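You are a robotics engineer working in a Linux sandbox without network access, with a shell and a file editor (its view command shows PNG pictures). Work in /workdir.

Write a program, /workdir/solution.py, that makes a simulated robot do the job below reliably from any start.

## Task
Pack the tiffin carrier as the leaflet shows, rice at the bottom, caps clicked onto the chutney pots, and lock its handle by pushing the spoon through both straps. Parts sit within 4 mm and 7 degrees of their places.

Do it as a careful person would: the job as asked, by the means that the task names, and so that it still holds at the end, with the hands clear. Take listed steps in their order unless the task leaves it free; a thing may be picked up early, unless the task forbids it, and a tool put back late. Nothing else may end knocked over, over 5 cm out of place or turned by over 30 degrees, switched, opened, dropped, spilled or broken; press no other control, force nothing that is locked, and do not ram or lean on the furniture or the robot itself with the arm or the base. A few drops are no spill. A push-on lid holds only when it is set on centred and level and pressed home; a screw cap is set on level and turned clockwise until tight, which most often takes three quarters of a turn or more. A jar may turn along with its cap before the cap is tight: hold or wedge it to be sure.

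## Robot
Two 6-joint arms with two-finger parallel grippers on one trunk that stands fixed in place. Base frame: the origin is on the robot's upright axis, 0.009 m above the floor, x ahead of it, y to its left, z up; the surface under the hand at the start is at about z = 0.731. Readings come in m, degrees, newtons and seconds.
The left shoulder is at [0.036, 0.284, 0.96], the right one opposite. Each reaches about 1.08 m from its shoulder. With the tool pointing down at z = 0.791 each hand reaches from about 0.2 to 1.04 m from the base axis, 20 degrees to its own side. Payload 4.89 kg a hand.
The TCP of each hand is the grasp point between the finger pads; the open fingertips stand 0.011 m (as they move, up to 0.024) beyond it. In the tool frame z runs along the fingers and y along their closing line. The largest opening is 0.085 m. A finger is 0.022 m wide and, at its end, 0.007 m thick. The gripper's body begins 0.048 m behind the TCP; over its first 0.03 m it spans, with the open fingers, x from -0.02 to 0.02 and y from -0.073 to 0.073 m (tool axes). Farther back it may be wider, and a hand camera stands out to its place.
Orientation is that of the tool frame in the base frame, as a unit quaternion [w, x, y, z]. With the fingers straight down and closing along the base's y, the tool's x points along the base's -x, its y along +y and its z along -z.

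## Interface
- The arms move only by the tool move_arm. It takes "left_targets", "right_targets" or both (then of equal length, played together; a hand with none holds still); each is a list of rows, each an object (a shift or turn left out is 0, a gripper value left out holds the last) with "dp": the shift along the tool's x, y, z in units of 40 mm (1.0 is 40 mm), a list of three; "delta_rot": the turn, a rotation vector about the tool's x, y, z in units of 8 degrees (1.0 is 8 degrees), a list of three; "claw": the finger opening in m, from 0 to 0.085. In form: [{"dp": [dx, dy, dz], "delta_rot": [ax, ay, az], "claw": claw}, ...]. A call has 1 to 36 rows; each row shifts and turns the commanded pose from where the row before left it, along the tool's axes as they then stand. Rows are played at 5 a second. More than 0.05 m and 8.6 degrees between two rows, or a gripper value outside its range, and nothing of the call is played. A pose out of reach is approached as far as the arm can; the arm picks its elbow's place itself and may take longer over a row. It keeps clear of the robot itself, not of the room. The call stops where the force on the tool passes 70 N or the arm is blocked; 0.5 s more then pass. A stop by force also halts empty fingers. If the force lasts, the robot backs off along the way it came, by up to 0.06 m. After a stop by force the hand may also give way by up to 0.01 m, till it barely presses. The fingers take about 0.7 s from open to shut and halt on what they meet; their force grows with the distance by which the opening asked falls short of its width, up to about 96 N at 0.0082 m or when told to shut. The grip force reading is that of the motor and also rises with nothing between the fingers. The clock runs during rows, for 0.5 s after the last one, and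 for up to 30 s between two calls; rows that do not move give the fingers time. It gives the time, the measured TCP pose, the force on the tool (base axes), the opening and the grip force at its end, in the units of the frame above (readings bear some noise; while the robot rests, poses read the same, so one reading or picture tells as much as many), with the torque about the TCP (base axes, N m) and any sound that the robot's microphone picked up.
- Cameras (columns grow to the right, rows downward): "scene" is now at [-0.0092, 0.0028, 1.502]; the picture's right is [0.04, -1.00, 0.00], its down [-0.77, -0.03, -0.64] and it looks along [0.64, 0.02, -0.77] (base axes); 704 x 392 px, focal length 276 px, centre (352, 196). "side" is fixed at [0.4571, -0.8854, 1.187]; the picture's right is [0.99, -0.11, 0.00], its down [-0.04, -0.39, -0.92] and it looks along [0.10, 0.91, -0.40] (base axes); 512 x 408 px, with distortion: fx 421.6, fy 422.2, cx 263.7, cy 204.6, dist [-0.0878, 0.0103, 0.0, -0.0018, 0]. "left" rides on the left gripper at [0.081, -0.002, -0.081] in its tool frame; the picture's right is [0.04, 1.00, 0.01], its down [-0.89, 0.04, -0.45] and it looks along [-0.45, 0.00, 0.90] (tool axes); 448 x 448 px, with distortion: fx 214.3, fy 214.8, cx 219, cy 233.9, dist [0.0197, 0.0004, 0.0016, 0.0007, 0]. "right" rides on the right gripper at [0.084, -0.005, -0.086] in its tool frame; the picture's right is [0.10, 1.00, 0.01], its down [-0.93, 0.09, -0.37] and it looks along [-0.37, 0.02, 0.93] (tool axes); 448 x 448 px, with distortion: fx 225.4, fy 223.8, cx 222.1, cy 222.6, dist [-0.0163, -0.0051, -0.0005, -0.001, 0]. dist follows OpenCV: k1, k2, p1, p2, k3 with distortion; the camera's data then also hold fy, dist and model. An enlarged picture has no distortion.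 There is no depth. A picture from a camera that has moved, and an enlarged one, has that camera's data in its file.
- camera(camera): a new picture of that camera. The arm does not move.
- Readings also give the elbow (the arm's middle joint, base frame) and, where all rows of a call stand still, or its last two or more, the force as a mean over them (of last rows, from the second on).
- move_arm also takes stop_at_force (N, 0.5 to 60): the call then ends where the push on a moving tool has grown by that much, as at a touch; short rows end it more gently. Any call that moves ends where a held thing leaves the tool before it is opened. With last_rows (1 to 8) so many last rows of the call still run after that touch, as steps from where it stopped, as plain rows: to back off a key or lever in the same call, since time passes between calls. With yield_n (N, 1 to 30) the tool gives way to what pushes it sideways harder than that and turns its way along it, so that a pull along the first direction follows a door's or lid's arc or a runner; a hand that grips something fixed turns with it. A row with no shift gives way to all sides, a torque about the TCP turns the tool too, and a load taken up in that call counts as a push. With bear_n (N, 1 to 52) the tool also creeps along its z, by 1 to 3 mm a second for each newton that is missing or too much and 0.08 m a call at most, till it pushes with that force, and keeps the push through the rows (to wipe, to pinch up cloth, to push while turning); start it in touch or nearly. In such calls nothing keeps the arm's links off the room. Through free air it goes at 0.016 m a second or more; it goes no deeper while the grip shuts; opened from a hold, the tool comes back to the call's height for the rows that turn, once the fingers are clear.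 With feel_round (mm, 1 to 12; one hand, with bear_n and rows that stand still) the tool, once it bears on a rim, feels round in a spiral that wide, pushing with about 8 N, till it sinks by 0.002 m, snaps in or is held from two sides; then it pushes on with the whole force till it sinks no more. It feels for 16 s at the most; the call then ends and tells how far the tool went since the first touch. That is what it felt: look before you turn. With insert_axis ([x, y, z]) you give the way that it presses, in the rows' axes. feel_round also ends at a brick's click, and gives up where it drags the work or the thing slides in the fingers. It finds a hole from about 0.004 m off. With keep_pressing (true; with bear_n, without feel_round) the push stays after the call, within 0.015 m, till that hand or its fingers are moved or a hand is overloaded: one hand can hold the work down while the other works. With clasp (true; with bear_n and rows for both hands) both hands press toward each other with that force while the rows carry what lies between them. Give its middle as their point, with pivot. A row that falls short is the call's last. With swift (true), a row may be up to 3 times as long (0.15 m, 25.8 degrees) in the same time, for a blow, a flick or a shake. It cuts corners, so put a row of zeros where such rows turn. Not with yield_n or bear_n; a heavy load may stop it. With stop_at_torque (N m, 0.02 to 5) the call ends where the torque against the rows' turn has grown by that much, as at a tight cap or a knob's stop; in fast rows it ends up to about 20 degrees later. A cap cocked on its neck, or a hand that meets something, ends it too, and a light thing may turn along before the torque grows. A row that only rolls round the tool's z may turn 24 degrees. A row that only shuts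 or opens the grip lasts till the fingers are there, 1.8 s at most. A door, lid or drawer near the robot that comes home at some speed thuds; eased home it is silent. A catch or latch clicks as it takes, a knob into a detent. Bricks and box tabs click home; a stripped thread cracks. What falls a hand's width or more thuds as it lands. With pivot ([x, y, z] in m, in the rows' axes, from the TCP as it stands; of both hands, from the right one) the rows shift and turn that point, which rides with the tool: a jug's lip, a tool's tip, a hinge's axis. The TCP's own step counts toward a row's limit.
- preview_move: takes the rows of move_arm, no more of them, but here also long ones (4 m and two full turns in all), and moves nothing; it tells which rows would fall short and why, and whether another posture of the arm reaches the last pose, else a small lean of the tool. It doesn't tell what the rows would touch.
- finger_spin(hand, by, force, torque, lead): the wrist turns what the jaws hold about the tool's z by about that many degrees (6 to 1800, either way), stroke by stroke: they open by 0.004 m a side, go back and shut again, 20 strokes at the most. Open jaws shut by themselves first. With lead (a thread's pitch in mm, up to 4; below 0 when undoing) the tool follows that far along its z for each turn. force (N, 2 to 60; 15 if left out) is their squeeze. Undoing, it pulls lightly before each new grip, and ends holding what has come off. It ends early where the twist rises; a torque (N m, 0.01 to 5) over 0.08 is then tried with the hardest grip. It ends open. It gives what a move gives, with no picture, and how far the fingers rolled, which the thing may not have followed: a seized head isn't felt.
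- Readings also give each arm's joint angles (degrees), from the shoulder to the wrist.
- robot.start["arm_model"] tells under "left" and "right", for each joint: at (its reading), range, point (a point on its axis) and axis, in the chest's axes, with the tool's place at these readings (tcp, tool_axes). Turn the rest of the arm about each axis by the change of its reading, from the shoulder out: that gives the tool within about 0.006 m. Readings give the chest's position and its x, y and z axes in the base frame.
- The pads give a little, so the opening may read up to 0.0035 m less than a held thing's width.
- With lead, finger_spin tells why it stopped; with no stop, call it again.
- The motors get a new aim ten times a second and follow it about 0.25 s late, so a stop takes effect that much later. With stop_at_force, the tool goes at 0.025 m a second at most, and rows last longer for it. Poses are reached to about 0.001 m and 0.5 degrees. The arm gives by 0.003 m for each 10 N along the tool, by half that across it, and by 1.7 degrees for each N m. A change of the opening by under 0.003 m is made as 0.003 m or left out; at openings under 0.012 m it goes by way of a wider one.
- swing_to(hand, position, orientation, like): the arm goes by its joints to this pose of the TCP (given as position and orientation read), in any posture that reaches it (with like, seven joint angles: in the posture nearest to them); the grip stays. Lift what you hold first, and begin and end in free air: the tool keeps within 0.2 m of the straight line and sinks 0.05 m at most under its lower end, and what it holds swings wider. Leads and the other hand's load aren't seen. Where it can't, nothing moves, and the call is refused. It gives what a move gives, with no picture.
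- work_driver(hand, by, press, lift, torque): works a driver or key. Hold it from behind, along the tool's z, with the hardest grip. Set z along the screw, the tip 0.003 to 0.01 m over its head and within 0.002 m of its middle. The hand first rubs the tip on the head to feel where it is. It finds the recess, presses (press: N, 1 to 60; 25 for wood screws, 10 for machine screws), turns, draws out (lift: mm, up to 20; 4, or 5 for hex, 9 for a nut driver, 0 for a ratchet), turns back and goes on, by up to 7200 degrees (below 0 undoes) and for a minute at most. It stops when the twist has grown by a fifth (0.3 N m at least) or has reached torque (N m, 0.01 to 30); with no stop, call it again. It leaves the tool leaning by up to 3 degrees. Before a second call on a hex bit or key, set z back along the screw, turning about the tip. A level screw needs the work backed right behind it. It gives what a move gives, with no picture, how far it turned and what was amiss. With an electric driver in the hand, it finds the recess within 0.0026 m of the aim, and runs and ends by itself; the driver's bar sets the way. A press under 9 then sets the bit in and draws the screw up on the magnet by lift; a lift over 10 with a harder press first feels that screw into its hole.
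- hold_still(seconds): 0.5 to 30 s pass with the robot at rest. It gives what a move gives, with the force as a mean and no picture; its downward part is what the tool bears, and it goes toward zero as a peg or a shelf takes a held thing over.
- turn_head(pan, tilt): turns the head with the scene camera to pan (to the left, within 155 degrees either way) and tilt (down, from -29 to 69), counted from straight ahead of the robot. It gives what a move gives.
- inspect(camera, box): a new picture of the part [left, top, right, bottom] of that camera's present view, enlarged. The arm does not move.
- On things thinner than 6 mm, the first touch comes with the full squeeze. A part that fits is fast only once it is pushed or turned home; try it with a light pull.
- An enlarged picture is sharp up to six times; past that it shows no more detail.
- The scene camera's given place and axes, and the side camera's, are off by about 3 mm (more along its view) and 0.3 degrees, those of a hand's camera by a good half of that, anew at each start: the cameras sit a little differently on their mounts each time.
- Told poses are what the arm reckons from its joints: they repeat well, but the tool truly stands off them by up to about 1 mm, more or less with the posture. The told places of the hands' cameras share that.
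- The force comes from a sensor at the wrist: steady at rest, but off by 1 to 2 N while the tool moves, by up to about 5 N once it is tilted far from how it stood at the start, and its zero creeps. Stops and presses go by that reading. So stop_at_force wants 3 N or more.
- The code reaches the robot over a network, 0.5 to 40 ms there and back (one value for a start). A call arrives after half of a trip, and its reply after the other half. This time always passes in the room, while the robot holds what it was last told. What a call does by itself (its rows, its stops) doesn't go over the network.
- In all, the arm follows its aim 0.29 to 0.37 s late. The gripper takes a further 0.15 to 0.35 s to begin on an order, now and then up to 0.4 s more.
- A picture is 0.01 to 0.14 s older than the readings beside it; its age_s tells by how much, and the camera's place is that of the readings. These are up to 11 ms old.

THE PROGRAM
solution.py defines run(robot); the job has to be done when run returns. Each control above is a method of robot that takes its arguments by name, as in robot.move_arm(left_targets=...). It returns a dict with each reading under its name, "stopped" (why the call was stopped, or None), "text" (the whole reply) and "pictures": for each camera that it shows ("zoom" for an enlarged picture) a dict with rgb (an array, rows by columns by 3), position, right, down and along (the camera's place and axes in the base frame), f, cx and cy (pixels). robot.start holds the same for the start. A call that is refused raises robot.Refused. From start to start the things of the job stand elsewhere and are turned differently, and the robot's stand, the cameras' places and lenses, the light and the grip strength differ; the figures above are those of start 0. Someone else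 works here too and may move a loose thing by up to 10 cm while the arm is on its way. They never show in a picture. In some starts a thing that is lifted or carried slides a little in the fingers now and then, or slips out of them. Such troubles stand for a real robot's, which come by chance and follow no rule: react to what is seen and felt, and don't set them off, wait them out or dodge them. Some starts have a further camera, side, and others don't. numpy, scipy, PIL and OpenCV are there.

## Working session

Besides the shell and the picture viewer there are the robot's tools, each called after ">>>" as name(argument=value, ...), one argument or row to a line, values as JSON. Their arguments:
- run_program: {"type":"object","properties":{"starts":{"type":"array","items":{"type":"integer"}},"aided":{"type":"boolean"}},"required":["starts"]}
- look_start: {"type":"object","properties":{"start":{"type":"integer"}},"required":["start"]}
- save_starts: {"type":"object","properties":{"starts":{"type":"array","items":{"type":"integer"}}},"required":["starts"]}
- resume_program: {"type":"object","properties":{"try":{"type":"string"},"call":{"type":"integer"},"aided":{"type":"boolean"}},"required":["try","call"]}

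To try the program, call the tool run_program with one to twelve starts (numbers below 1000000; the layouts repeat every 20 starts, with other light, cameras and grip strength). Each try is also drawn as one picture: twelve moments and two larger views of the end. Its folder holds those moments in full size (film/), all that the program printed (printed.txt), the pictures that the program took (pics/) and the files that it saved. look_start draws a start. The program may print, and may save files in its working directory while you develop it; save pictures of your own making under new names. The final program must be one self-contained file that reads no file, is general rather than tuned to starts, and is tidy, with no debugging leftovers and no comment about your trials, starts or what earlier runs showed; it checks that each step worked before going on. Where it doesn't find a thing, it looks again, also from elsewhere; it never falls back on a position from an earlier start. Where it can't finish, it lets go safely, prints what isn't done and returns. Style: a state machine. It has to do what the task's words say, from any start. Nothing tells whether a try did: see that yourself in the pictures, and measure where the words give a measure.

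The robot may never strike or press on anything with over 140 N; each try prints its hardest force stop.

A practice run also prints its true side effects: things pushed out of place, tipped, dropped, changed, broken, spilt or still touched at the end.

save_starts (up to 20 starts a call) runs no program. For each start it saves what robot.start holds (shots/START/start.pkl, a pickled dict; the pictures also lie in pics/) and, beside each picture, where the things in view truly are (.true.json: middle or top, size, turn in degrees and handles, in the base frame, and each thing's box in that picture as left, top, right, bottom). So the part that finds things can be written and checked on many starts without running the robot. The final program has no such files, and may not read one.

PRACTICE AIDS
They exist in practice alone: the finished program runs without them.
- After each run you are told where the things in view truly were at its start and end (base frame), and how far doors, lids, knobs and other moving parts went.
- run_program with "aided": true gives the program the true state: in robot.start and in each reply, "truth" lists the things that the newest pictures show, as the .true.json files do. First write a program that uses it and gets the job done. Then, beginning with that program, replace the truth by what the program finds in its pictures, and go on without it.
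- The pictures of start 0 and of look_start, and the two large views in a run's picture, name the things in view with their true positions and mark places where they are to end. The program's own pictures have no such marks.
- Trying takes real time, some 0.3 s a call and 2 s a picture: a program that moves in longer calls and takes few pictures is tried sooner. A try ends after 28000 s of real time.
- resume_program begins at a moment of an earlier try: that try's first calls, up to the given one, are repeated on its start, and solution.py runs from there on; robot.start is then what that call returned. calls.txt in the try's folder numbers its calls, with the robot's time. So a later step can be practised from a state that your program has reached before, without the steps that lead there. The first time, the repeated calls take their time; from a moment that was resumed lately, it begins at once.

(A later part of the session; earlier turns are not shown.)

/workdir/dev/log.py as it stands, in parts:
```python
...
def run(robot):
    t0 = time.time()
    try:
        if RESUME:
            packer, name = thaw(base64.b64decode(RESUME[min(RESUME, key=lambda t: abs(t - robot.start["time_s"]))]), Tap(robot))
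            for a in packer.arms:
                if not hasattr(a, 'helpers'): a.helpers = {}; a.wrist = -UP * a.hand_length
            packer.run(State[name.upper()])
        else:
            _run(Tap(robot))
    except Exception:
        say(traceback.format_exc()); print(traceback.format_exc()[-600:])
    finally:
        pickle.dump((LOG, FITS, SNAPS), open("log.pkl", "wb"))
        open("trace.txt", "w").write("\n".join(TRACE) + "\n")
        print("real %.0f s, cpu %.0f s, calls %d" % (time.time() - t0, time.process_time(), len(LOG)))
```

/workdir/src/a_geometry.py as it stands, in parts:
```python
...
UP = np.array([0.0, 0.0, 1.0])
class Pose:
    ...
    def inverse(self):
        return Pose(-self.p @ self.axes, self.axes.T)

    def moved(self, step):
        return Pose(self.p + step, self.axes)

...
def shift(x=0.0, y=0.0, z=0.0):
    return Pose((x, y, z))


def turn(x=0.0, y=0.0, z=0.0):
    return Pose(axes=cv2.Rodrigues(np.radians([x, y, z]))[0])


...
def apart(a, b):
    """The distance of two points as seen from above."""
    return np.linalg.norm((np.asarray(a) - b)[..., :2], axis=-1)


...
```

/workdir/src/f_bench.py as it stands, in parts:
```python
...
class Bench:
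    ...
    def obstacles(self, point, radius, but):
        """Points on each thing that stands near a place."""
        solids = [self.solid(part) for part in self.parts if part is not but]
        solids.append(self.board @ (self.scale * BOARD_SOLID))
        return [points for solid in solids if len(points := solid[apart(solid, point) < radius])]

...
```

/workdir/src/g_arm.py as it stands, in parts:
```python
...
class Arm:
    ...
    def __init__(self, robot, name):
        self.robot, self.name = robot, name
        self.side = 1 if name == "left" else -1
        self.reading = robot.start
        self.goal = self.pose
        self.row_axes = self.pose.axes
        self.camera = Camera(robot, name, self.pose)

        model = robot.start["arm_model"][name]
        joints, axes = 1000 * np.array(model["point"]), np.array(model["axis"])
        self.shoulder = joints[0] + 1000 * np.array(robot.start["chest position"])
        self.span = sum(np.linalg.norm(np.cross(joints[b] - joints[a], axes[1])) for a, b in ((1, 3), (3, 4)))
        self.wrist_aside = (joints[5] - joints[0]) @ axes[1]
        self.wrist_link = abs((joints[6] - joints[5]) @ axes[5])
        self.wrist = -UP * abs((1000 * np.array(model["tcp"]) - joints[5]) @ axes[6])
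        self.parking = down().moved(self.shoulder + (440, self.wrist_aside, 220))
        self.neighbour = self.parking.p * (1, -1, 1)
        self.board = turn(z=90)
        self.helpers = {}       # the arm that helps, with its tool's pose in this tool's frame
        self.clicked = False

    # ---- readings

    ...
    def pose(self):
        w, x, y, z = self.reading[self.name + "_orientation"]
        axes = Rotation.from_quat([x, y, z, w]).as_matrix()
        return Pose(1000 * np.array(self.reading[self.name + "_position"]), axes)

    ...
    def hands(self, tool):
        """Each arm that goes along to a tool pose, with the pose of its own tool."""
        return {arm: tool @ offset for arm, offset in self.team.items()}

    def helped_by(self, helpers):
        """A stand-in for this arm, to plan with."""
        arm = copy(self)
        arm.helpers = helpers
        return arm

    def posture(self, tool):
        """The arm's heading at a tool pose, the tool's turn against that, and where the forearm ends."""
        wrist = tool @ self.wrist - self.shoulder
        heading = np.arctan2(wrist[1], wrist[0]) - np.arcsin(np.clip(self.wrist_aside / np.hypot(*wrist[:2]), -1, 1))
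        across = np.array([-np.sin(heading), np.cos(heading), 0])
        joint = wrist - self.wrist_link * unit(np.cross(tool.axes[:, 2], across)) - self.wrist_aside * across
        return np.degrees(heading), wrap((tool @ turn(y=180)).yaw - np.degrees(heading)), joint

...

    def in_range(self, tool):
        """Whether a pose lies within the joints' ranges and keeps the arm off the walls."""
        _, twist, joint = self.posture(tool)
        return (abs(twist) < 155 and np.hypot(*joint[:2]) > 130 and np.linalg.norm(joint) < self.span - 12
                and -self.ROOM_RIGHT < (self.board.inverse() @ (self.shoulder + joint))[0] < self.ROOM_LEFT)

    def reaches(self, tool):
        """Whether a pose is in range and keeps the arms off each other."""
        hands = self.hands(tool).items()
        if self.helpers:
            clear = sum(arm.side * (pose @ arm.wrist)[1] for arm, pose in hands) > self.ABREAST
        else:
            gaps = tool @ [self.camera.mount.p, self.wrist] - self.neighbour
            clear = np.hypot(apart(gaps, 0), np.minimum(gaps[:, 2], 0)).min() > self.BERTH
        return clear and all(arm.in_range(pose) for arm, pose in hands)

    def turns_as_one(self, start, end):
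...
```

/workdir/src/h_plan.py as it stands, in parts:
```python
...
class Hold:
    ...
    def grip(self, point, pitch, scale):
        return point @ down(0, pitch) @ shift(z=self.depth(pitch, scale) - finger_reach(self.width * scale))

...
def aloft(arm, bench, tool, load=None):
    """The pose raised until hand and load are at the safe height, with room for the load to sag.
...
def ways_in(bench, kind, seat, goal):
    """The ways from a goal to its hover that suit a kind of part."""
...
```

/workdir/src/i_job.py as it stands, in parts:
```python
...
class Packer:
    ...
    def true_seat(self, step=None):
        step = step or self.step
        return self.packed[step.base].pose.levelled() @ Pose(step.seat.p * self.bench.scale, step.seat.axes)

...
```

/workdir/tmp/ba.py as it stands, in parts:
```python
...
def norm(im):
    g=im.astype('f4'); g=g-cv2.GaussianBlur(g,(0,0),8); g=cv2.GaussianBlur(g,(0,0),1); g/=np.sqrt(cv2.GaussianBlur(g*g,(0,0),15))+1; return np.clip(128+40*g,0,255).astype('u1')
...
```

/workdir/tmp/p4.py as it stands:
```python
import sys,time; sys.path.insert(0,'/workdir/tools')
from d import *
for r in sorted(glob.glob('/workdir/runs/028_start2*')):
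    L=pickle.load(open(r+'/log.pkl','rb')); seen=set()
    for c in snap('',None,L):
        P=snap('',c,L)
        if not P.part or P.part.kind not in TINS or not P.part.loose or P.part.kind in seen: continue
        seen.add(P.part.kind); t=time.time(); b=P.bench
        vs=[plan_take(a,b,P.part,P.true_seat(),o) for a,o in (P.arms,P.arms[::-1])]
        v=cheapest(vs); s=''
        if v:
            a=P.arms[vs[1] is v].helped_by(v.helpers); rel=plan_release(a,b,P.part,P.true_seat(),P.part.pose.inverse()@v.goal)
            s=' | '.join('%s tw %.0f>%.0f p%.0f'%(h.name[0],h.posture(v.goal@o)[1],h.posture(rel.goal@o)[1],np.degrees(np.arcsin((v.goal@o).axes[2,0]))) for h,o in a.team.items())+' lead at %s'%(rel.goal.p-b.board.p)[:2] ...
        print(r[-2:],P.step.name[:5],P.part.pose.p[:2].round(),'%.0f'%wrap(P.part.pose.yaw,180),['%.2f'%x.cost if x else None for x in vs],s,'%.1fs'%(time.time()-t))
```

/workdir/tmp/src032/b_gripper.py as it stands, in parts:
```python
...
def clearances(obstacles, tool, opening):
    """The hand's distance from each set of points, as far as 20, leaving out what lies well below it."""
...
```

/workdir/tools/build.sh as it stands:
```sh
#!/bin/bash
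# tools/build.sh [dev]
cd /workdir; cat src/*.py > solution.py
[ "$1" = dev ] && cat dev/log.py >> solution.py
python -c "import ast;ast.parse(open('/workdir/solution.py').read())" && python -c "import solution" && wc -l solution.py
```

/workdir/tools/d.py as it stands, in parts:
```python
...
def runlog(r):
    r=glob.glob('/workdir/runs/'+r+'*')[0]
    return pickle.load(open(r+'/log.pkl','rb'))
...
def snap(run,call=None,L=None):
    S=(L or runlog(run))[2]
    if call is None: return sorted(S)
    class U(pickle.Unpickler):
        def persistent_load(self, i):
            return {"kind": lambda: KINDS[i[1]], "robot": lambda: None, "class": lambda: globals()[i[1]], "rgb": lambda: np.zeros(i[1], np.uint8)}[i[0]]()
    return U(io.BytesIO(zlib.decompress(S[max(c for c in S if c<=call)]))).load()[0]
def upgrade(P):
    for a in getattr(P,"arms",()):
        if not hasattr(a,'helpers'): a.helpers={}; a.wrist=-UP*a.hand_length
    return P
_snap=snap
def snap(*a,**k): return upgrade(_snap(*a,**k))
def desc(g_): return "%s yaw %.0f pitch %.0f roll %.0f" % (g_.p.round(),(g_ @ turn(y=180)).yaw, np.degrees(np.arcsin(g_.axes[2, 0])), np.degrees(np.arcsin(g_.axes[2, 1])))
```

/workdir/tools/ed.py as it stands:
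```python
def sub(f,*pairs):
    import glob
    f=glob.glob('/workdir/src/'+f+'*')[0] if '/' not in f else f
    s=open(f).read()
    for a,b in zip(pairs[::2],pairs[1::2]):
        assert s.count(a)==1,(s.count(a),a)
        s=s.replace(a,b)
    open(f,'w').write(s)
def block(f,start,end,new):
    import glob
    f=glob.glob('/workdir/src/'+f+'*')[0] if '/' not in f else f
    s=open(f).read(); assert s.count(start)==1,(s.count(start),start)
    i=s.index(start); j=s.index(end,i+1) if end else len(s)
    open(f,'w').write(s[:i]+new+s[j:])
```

```bash
cd /workdir && cat > tmp/p5.py <<'E'
import sys; sys.path.insert(0,'/workdir/tools')
from d import *
for run,calls in (('033_start46',(101,114,128,141,154,167)),('033_start29',(102,115))):
    L=runlog(run)
    for c in calls:
        P=snap(run,c,L); b=P.bench; a=P.arm
        if P.held: grip=P.held.inverse()
        else: grip=P.part.pose.inverse()@P.visit.goal; a=a.helped_by(P.visit.helpers)
        seat=P.true_seat()
        print(run,c,'held' if P.held else 'plan',desc(grip))
        for yaw in (0,180):
            g=seat@turn(z=yaw)@grip
            way=ways_in(b,P.part.kind,seat,g)[0]
            top=aloft(a,b,g.moved(way),grip.inverse()@(b.scale*P.part.kind.solid))
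            obst=b.obstacles(g.p,350,P.part)
            for nm,t in (('goal',g),('top',top)):
                hs=a.hands(t).items()
                print('   ',yaw,nm,a.reaches(t),'abreast %.0f'%sum(h.side*(p@h.wrist)[1] for h,p in hs),[(h.name[0],'tw %.0f'%h.posture(p)[1],'spare %.0f'%(h.span-12-np.linalg.norm(h.posture(p)[2])),'x %.0f'%(h.board.inverse()@(h.shoulder+h.posture(p)[2]))[0], 'gap %.1f'%clearances(obst,p,13.5).min()) for h,p in hs])
E
python tmp/p5.py
```

```text
033_start46 101 plan [-27. -57.  55.] yaw 155 pitch -0 roll 0
    0 goal False abreast -81 [('r', 'tw -137', 'spare 79', 'x -187', 'gap 11.5'), ('l', 'tw 98', 'spare 179', 'x 59', 'gap 14.8')]
    0 top False abreast -72 [('r', 'tw -136', 'spare 94', 'x -219', 'gap 20.0'), ('l', 'tw 104', 'spare 159', 'x 35', 'gap 20.0')]
    180 goal True abreast 81 [('r', 'tw 36', 'spare 142', 'x -138', 'gap 12.1'), ('l', 'tw -104', 'spare 84', 'x 259', 'gap 12.6')]
    180 top True abreast 81 [('r', 'tw 36', 'spare 91', 'x -140', 'gap 20.0'), ('l', 'tw -104', 'spare 41', 'x 258', 'gap 20.0')]
033_start46 114 held [-29. -56.  55.] yaw 153 pitch -0 roll 0
    0 goal False abreast -74 [('r', 'tw -139', 'spare 82', 'x -188', 'gap 8.8'), ('l', 'tw 95', 'spare 188', 'x 65', 'gap 17.6')]
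    0 top False abreast -65 [('r', 'tw -138', 'spare 96', 'x -219', 'gap 20.0'), ('l', 'tw 101', 'spare 168', 'x 41', 'gap 20.0')]
    180 goal False abreast 74 [('r', 'tw 34', 'spare 140', 'x -138', 'gap 9.3'), ('l', 'tw -106', 'spare 76', 'x 254', 'gap 15.5')]
    180 top False abreast 78 [('r', 'tw 35', 'spare 151', 'x -176', 'gap 20.0'), ('l', 'tw -105', 'spare 46', 'x 220', 'gap 20.0')]
033_start46 128 plan [-27. -57.  55.] yaw 155 pitch -0 roll 0
    0 goal False abreast -81 [('r', 'tw -137', 'spare 79', 'x -187', 'gap 11.5'), ('l', 'tw 98', 'spare 179', 'x 59', 'gap 14.8')]
    0 top False abreast -72 [('r', 'tw -136', 'spare 94', 'x -219', 'gap 20.0'), ('l', 'tw 104', 'spare 159', 'x 35', 'gap 20.0')]
    180 goal True abreast 81 [('r', 'tw 36', 'spare 142', 'x -138', 'gap 12.1'), ('l', 'tw -104', 'spare 84', 'x 259', 'gap 12.6')]
    180 top True abreast 81 [('r', 'tw 36', 'spare 91', 'x -140', 'gap 20.0'), ('l', 'tw -104', 'spare 41', 'x 258', 'gap 20.0')]
033_start46 141 held [-30. -55.  54.] yaw 153 pitch 0 roll -0
    0 goal False abreast -74 [('r', 'tw -139', 'spare 83', 'x -192', 'gap 7.8'), ('l', 'tw 95', 'spare 185', 'x 62', 'gap 16.8')]
    0 top False abreast -64 [('r', 'tw -138', 'spare 98', 'x -223', 'gap 20.0'), ('l', 'tw 101', 'spare 166', 'x 38', 'gap 20.0')]
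    180 goal False abreast 74 [('r', 'tw 34', 'spare 138', 'x -134', 'gap 8.6'), ('l', 'tw -106', 'spare 77', 'x 256', 'gap 14.8')]
    180 top False abreast 77 [('r', 'tw 35', 'spare 149', 'x -173', 'gap 20.0'), ('l', 'tw -105', 'spare 48', 'x 223', 'gap 20.0')]
033_start46 154 plan [-27. -57.  55.] yaw 155 pitch -0 roll 0
    0 goal False abreast -81 [('r', 'tw -137', 'spare 79', 'x -187', 'gap 11.5'), ('l', 'tw 98', 'spare 179', 'x 59', 'gap 14.8')]
    0 top False abreast -72 [('r', 'tw -136', 'spare 94', 'x -219', 'gap 20.0'), ('l', 'tw 104', 'spare 159', 'x 35', 'gap 20.0')]
    180 goal True abreast 81 [('r', 'tw 36', 'spare 142', 'x -138', 'gap 12.1'), ('l', 'tw -104', 'spare 84', 'x 259', 'gap 12.6')]
    180 top True abreast 81 [('r', 'tw 36', 'spare 91', 'x -140', 'gap 20.0'), ('l', 'tw -104', 'spare 41', 'x 258', 'gap 20.0')]
033_start46 167 held [-30. -55.  54.] yaw 153 pitch -0 roll 0
    0 goal False abreast -74 [('r', 'tw -139', 'spare 84', 'x -189', 'gap 7.8'), ('l', 'tw 96', 'spare 188', 'x 63', 'gap 17.5')]
    0 top False abreast -65 [('r', 'tw -138', 'spare 98', 'x -221', 'gap 20.0'), ('l', 'tw 102', 'spare 168', 'x 40', 'gap 20.0')]
    180 goal False abreast 74 [('r', 'tw 34', 'spare 138', 'x -136', 'gap 8.2'), ('l', 'tw -106', 'spare 76', 'x 255', 'gap 15.6')]
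    180 top False abreast 78 [('r', 'tw 35', 'spare 149', 'x -175', 'gap 20.0'), ('l', 'tw -105', 'spare 46', 'x 222', 'gap 20.0')]
033_start29 102 plan [  0. -66.  57.] yaw 0 pitch -0 roll 0
    0 goal False abreast -135 [('r', 'tw 69', 'spare 13', 'x -161', 'gap 20.0'), ('l', 'tw 118', 'spare 4', 'x 14', 'gap 9.4')]
    0 top False abreast -128 [('r', 'tw 69', 'spare 29', 'x -191', 'gap 20.0'), ('l', 'tw 125', 'spare -7', 'x -6', 'gap 20.0')]
    180 goal True abreast 135 [('r', 'tw -115', 'spare 123', 'x -164', 'gap 20.0'), ('l', 'tw -83', 'spare 29', 'x 293', 'gap 10.2')]
    180 top True abreast 136 [('r', 'tw -115', 'spare 90', 'x -171', 'gap 20.0'), ('l', 'tw -83', 'spare 1', 'x 288', 'gap 20.0')]
033_start29 115 held [  0. -66.  55.] yaw -0 pitch 0 roll 0
    0 goal False abreast -134 [('r', 'tw 68', 'spare 11', 'x -159', 'gap 20.0'), ('l', 'tw 118', 'spare 6', 'x 17', 'gap 10.9')]
    0 top False abreast -127 [('r', 'tw 69', 'spare 28', 'x -189', 'gap 20.0'), ('l', 'tw 124', 'spare -5', 'x -4', 'gap 20.0')]
    180 goal True abreast 134 [('r', 'tw -115', 'spare 126', 'x -167', 'gap 20.0'), ('l', 'tw -83', 'spare 28', 'x 291', 'gap 11.6')]
    180 top True abreast 135 [('r', 'tw -115', 'spare 92', 'x -173', 'gap 20.0'), ('l', 'tw -83', 'spare 0', 'x 285', 'gap 20.0')]
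```

```bash
cd /workdir && cat > tmp/e.py <<'E'
import sys; sys.path.insert(0,'/workdir/tools')
from ed import *
sub('g_',
'''        self.clicked = False

''','''        self.margin = 0.0       # how much it keeps in hand of its reach and of its room
        self.clicked = False

''',
'''        """A stand-in for this arm, to plan with."""
        arm = copy(self)
        arm.helpers = helpers
''','''        """A stand-in for this arm to plan with, which leaves a margin for the load to shift."""
        arm = copy(self)
        arm.helpers, arm.margin = helpers, 12.0
''',
'''    def in_range(self, tool):
        """Whether a pose lies within the joints' ranges and keeps the arm off the walls."""
        _, twist, joint = self.posture(tool)
        return (abs(twist) < 155 and np.hypot(*joint[:2]) > 130 and np.linalg.norm(joint) < self.span - 12
                and -self.ROOM_RIGHT < (self.board.inverse() @ (self.shoulder + joint))[0] < self.ROOM_LEFT)
''','''    def leeway(self, tool):
        """How far a pose lies within the joints' ranges and keeps the arm off the walls."""
        _, twist, joint = self.posture(tool)
        aside = (self.board.inverse() @ (self.shoulder + joint))[0]
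        return min(2 * (155 - abs(twist)), np.hypot(*joint[:2]) - 130, self.span - 12 - np.linalg.norm(joint),
                   self.ROOM_LEFT - aside, self.ROOM_RIGHT + aside)
''',
'''            clear = sum(arm.side * (pose @ arm.wrist)[1] for arm, pose in hands) > self.ABREAST
''','''            room = (sum(arm.side * (pose @ arm.wrist)[1] for arm, pose in hands) - self.ABREAST) / 2
''',
'''            clear = np.hypot(apart(gaps, 0), np.minimum(gaps[:, 2], 0)).min() > self.BERTH
        return clear and all(arm.in_range(pose) for arm, pose in hands)
''','''            room = np.hypot(apart(gaps, 0), np.minimum(gaps[:, 2], 0)).min() - self.BERTH
        return room > self.margin and all(arm.leeway(pose) > self.margin for arm, pose in hands)
''')
sub('/workdir/tools/d.py',"a.wrist=-UP*a.hand_length\n","a.wrist=-UP*a.hand_length\n        if not hasattr(a,'margin'): a.margin=0.\n")
sub('/workdir/dev/log.py',"a.wrist = -UP * a.hand_length\n","a.wrist = -UP * a.hand_length\n                if not hasattr(a, 'margin'): a.margin = 0.\n")
E
python tmp/e.py && sed -i "s#glob.glob('/workdir/runs/028_start2\*')#glob.glob('/workdir/runs/028_start2*')+glob.glob('/workdir/runs/032_start*')#" tmp/p4.py && python tmp/p4.py
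```

```text
20 rice  [543. 198.] 90 ['0.88', '0.90'] l tw -79>-64 p-0 | r tw -120>-101 p36 lead at [-61.  -2.] 1.2s
20 quart [ 547. -186.] 28 ['0.60', '0.54'] r tw 23>69 p-0 | l tw -123>-76 p-36 lead at [61.  3.] 0.6s
20 green [720. 208.] -52 [None, '0.30'] r tw -87>-114 p-0 | l tw 121>101 p36 lead at [-60.  -3.] 0.3s
21 rice  [649. 209.] -71 [None, '0.59'] r tw -111>-116 p-0 | l tw 100>103 p36 lead at [-64.  -3.] 0.6s
21 quart [456. 221.] 12 ['0.49', '0.33'] r tw -31>67 p-0 | l tw 9>106 p36 lead at [65.  3.] 0.2s
21 green [ 484. -179.] -58 ['0.29', '0.30'] l tw -18>-66 p-0 | r tw 129>75 p-36 lead at [64.  2.] 0.5s
22 rice  [495. 153.] 82 ['0.76', '0.80'] l tw -80>-64 p-0 | r tw -127>-103 p36 lead at [-61.   4.] 1.3s
22 quart [ 475. -232.] 64 ['0.52', '0.59'] l tw -66>-64 p-0 | r tw 80>77 p-36 lead at [-61.   4.] 0.8s
22 green [668. 160.] -36 [None, '0.27'] r tw 111>60 p-0 | l tw -37>-80 p-36 lead at [-59.   5.] 0.2s
23 rice  [480. 202.] 29 ['0.60', '0.61'] l tw -147>-59 p-0 | r tw -15>81 p-36 lead at [-62.  -6.] 0.4s
23 quart [640. 243.] 71 [None, None]  0.4s
23 green [ 511. -197.] 35 ['0.27', '0.27'] r tw 30>70 p-0 | l tw -114>-72 p-36 lead at [64.  7.] 0.4s
24 rice  [570. 215.] 40 ['0.57', '0.58'] l tw -138>-72 p-0 | r tw 3>73 p-36 lead at [-63.   7.] 0.4s
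24 quart [ 522. -195.] -19 ['0.39', '0.40'] l tw 19>-74 p-0 | r tw -18>-110 p36 lead at [63. -7.] 0.2s
24 green [747. 207.] -19 [None, '0.58'] r tw -51>-121 p-0 | l tw -22>-84 p-36 lead at [-62.   5.] 0.3s
25 rice  [ 479. -230.] 14 ['0.68', '0.64'] r tw 14>65 p-0 | l tw 49>101 p36 lead at [63. -6.] 0.5s
25 quart [689. 156.] 20 [None, '0.46'] r tw -9>65 p-0 | l tw 22>102 p36 lead at [63. -6.] 0.2s
25 green [520. 187.] -29 ['0.23', '0.26'] l tw -24>-69 p-0 | r tw -59>-106 p36 lead at [62. -5.] 0.4s
26 rice  [ 552. -160.] 86 ['0.60', '0.63'] l tw -51>-68 p-0 | r tw 89>77 p-36 lead at [-63.   1.] 1.2s
26 quart [733. 248.] 20 ['0.75', None] l tw 19>112 p-0 | r tw -15>77 p-36 lead at [-63.   0.] 0.1s
26 green [558. 243.] -35 ['0.24', '0.27'] l tw -36>-71 p-0 | r tw 112>74 p-36 lead at [62. -3.] 0.4s
27 rice  [669. 177.] 48 [None, '0.94'] r tw 17>72 p-0 | l tw -136>-72 p-36 lead at [65.  3.] 0.5s
27 quart [ 538. -248.] -88 ['0.31', '0.32'] l tw -39>-60 p-0 | r tw 103>83 p-36 lead at [-64.  -3.] 0.5s
27 green [500. 172.] -85 ['0.24', '0.25'] l tw 107>116 p-0 | r tw -120>-99 p36 lead at [67.  4.] 0.7s
28 rice  [ 457. -111.] -69 ['0.59', '0.64'] l tw -32>-71 p-0 | r tw 110>69 p-36 lead at [62.  4.] 0.8s
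28 quart [419. 287.] -82 ['0.42', '0.54'] l tw -83>-71 p-0 | r tw 50>69 p-36 lead at [62.  5.] 0.8s
28 green [620. 332.] -51 ['0.40', '0.28'] r tw 84>62 p-0 | l tw -73>-80 p-36 lead at [-60.  -9.] 0.4s
29 rice  [668. 201.] 58 ['0.75', None] l tw -117>-71 p-0 | r tw 30>78 p-36 lead at [-65.   6.] 0.4s
29 quart [ 609. -234.] -17 [None, None]  0.3s
29 green [830. 160.] 8 [None, None]  0.0s
40 rice  [543. 198.] 90 ['0.74', '0.78'] l tw -79>-65 p-0 | r tw -120>-101 p36 lead at [-61.  -2.] 1.2s
40 quart [ 548. -186.] 28 ['0.58', '0.54'] r tw 23>69 p-0 | l tw -123>-77 p-36 lead at [61.  3.] 0.6s
40 green [720. 209.] -52 [None, '0.31'] r tw -87>-115 p-0 | l tw 121>101 p36 lead at [-60.  -2.] 0.3s
41 rice  [649. 208.] -71 [None, '0.55'] r tw -111>-117 p-0 | l tw 101>103 p36 lead at [-64.  -3.] 0.5s
41 quart [457. 221.] 12 ['0.43', '0.32'] r tw -31>68 p-0 | l tw 9>107 p36 lead at [65.  4.] 0.2s
41 green [ 485. -178.] -58 ['0.28', '0.30'] l tw -19>-65 p-0 | r tw 129>77 p-36 lead at [66.  5.] 0.5s
42 rice  [496. 154.] 82 ['0.78', '0.81'] l tw -80>-64 p-0 | r tw -127>-103 p36 lead at [-61.   4.] 1.3s
45 rice  [ 479. -231.] 13 ['0.69', '0.66'] r tw 14>64 p-0 | l tw 49>100 p36 lead at [62. -7.] 0.5s
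45 quart [690. 156.] 20 [None, '0.40'] r tw -9>65 p-0 | l tw 22>101 p36 lead at [61. -6.] 0.2s
45 green [521. 186.] -29 ['0.24', '0.26'] l tw -24>-70 p-0 | r tw -59>-107 p36 lead at [61. -4.] 0.4s
46 rice  [ 552. -161.] 86 ['0.62', '0.65'] l tw -51>-68 p-0 | r tw 90>77 p-36 lead at [-63.   0.] 1.2s
46 quart [733. 249.] 20 ['0.83', None] l tw 18>113 p-0 | r tw -15>77 p-36 lead at [-62.  -1.] 0.1s
46 green [558. 244.] -35 ['0.27', '0.27'] l tw -36>-71 p-0 | r tw 112>75 p-36 lead at [64. -1.] 0.4s
47 rice  [669. 177.] 48 [None, '0.84'] r tw 16>72 p-0 | l tw -137>-72 p-36 lead at [65.  2.] 0.5s
47 quart [ 538. -248.] -88 ['0.29', '0.31'] l tw -46>-65 p-0 | r tw 108>81 p-36 lead at [66.  3.] 0.5s
47 green [500. 172.] -85 ['0.25', '0.25'] r tw 49>68 p-0 | l tw -90>-75 p-36 lead at [-64.  -1.] 0.7s
48 rice  [ 457. -111.] -69 ['0.61', '0.66'] l tw -32>-71 p-0 | r tw 109>69 p-36 lead at [62.  4.] 0.8s
48 quart [419. 287.] -82 ['0.44', '0.52'] l tw -83>-71 p-0 | r tw 50>68 p-36 lead at [63.  4.] 0.7s
48 green [620. 332.] -51 ['0.61', '0.28'] r tw 83>57 p-0 | l tw -73>-84 p-36 lead at [-60.  -4.] 0.4s
49 rice  [668. 201.] 58 ['0.73', None] l tw 63>109 p-0 | r tw 30>78 p-36 lead at [-65.   6.] 0.5s
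49 quart [ 609. -234.] -17 [None, None]  0.3s
49 green [831. 160.] 8 [None, None]  0.0s
62 rice  [495. 153.] 82 ['0.84', '0.87'] l tw -80>-64 p-0 | r tw -127>-102 p36 lead at [-61.   4.] 1.3s
62 quart [ 475. -233.] 64 ['0.60', '0.52'] r tw 61>66 p-0 | l tw -78>-76 p-36 lead at [62. -4.] 0.8s
62 green [668. 160.] -36 [None, '0.27'] r tw 111>61 p-0 | l tw -37>-79 p-36 lead at [-59.   3.] 0.2s
63 rice  [480. 201.] 29 ['0.67', '0.68'] l tw -147>-59 p-0 | r tw -15>81 p-36 lead at [-62.  -6.] 0.4s
63 quart [641. 242.] 71 [None, None]  0.4s
63 green [ 510. -198.] 35 ['0.27', '0.26'] r tw 30>71 p-0 | l tw 66>108 p36 lead at [63.  6.] 0.4s
64 rice  [571. 215.] 39 ['0.60', '0.60'] r tw 2>63 p-0 | l tw -148>-84 p-36 lead at [63. -7.] 0.4s
64 quart [ 521. -196.] -20 ['0.41', '0.41'] r tw -23>-121 p-0 | l tw 24>-84 p-36 lead at [-62.   5.] 0.2s
64 green [748. 207.] -19 [None, '0.61'] r tw -51>-121 p-0 | l tw -22>-84 p-36 lead at [-63.   6.] 0.3s
69 rice  [668. 200.] 58 ['0.62', None] l tw -117>-72 p-0 | r tw 30>78 p-36 lead at [-65.   7.] 0.5s
69 quart [ 610. -233.] -17 [None, None]  0.3s
69 green [830. 160.] 7 [None, None]  0.0s
```

```bash
cd /workdir && tools/build.sh dev && tail -3 solution.py
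```

```text
1988 solution.py
        pickle.dump((LOG, FITS, SNAPS), open("log.pkl", "wb"))
        open("trace.txt", "w").write("\n".join(TRACE) + "\n")
        print("real %.0f s, cpu %.0f s, calls %d" % (time.time() - t0, time.process_time(), len(LOG)))
```

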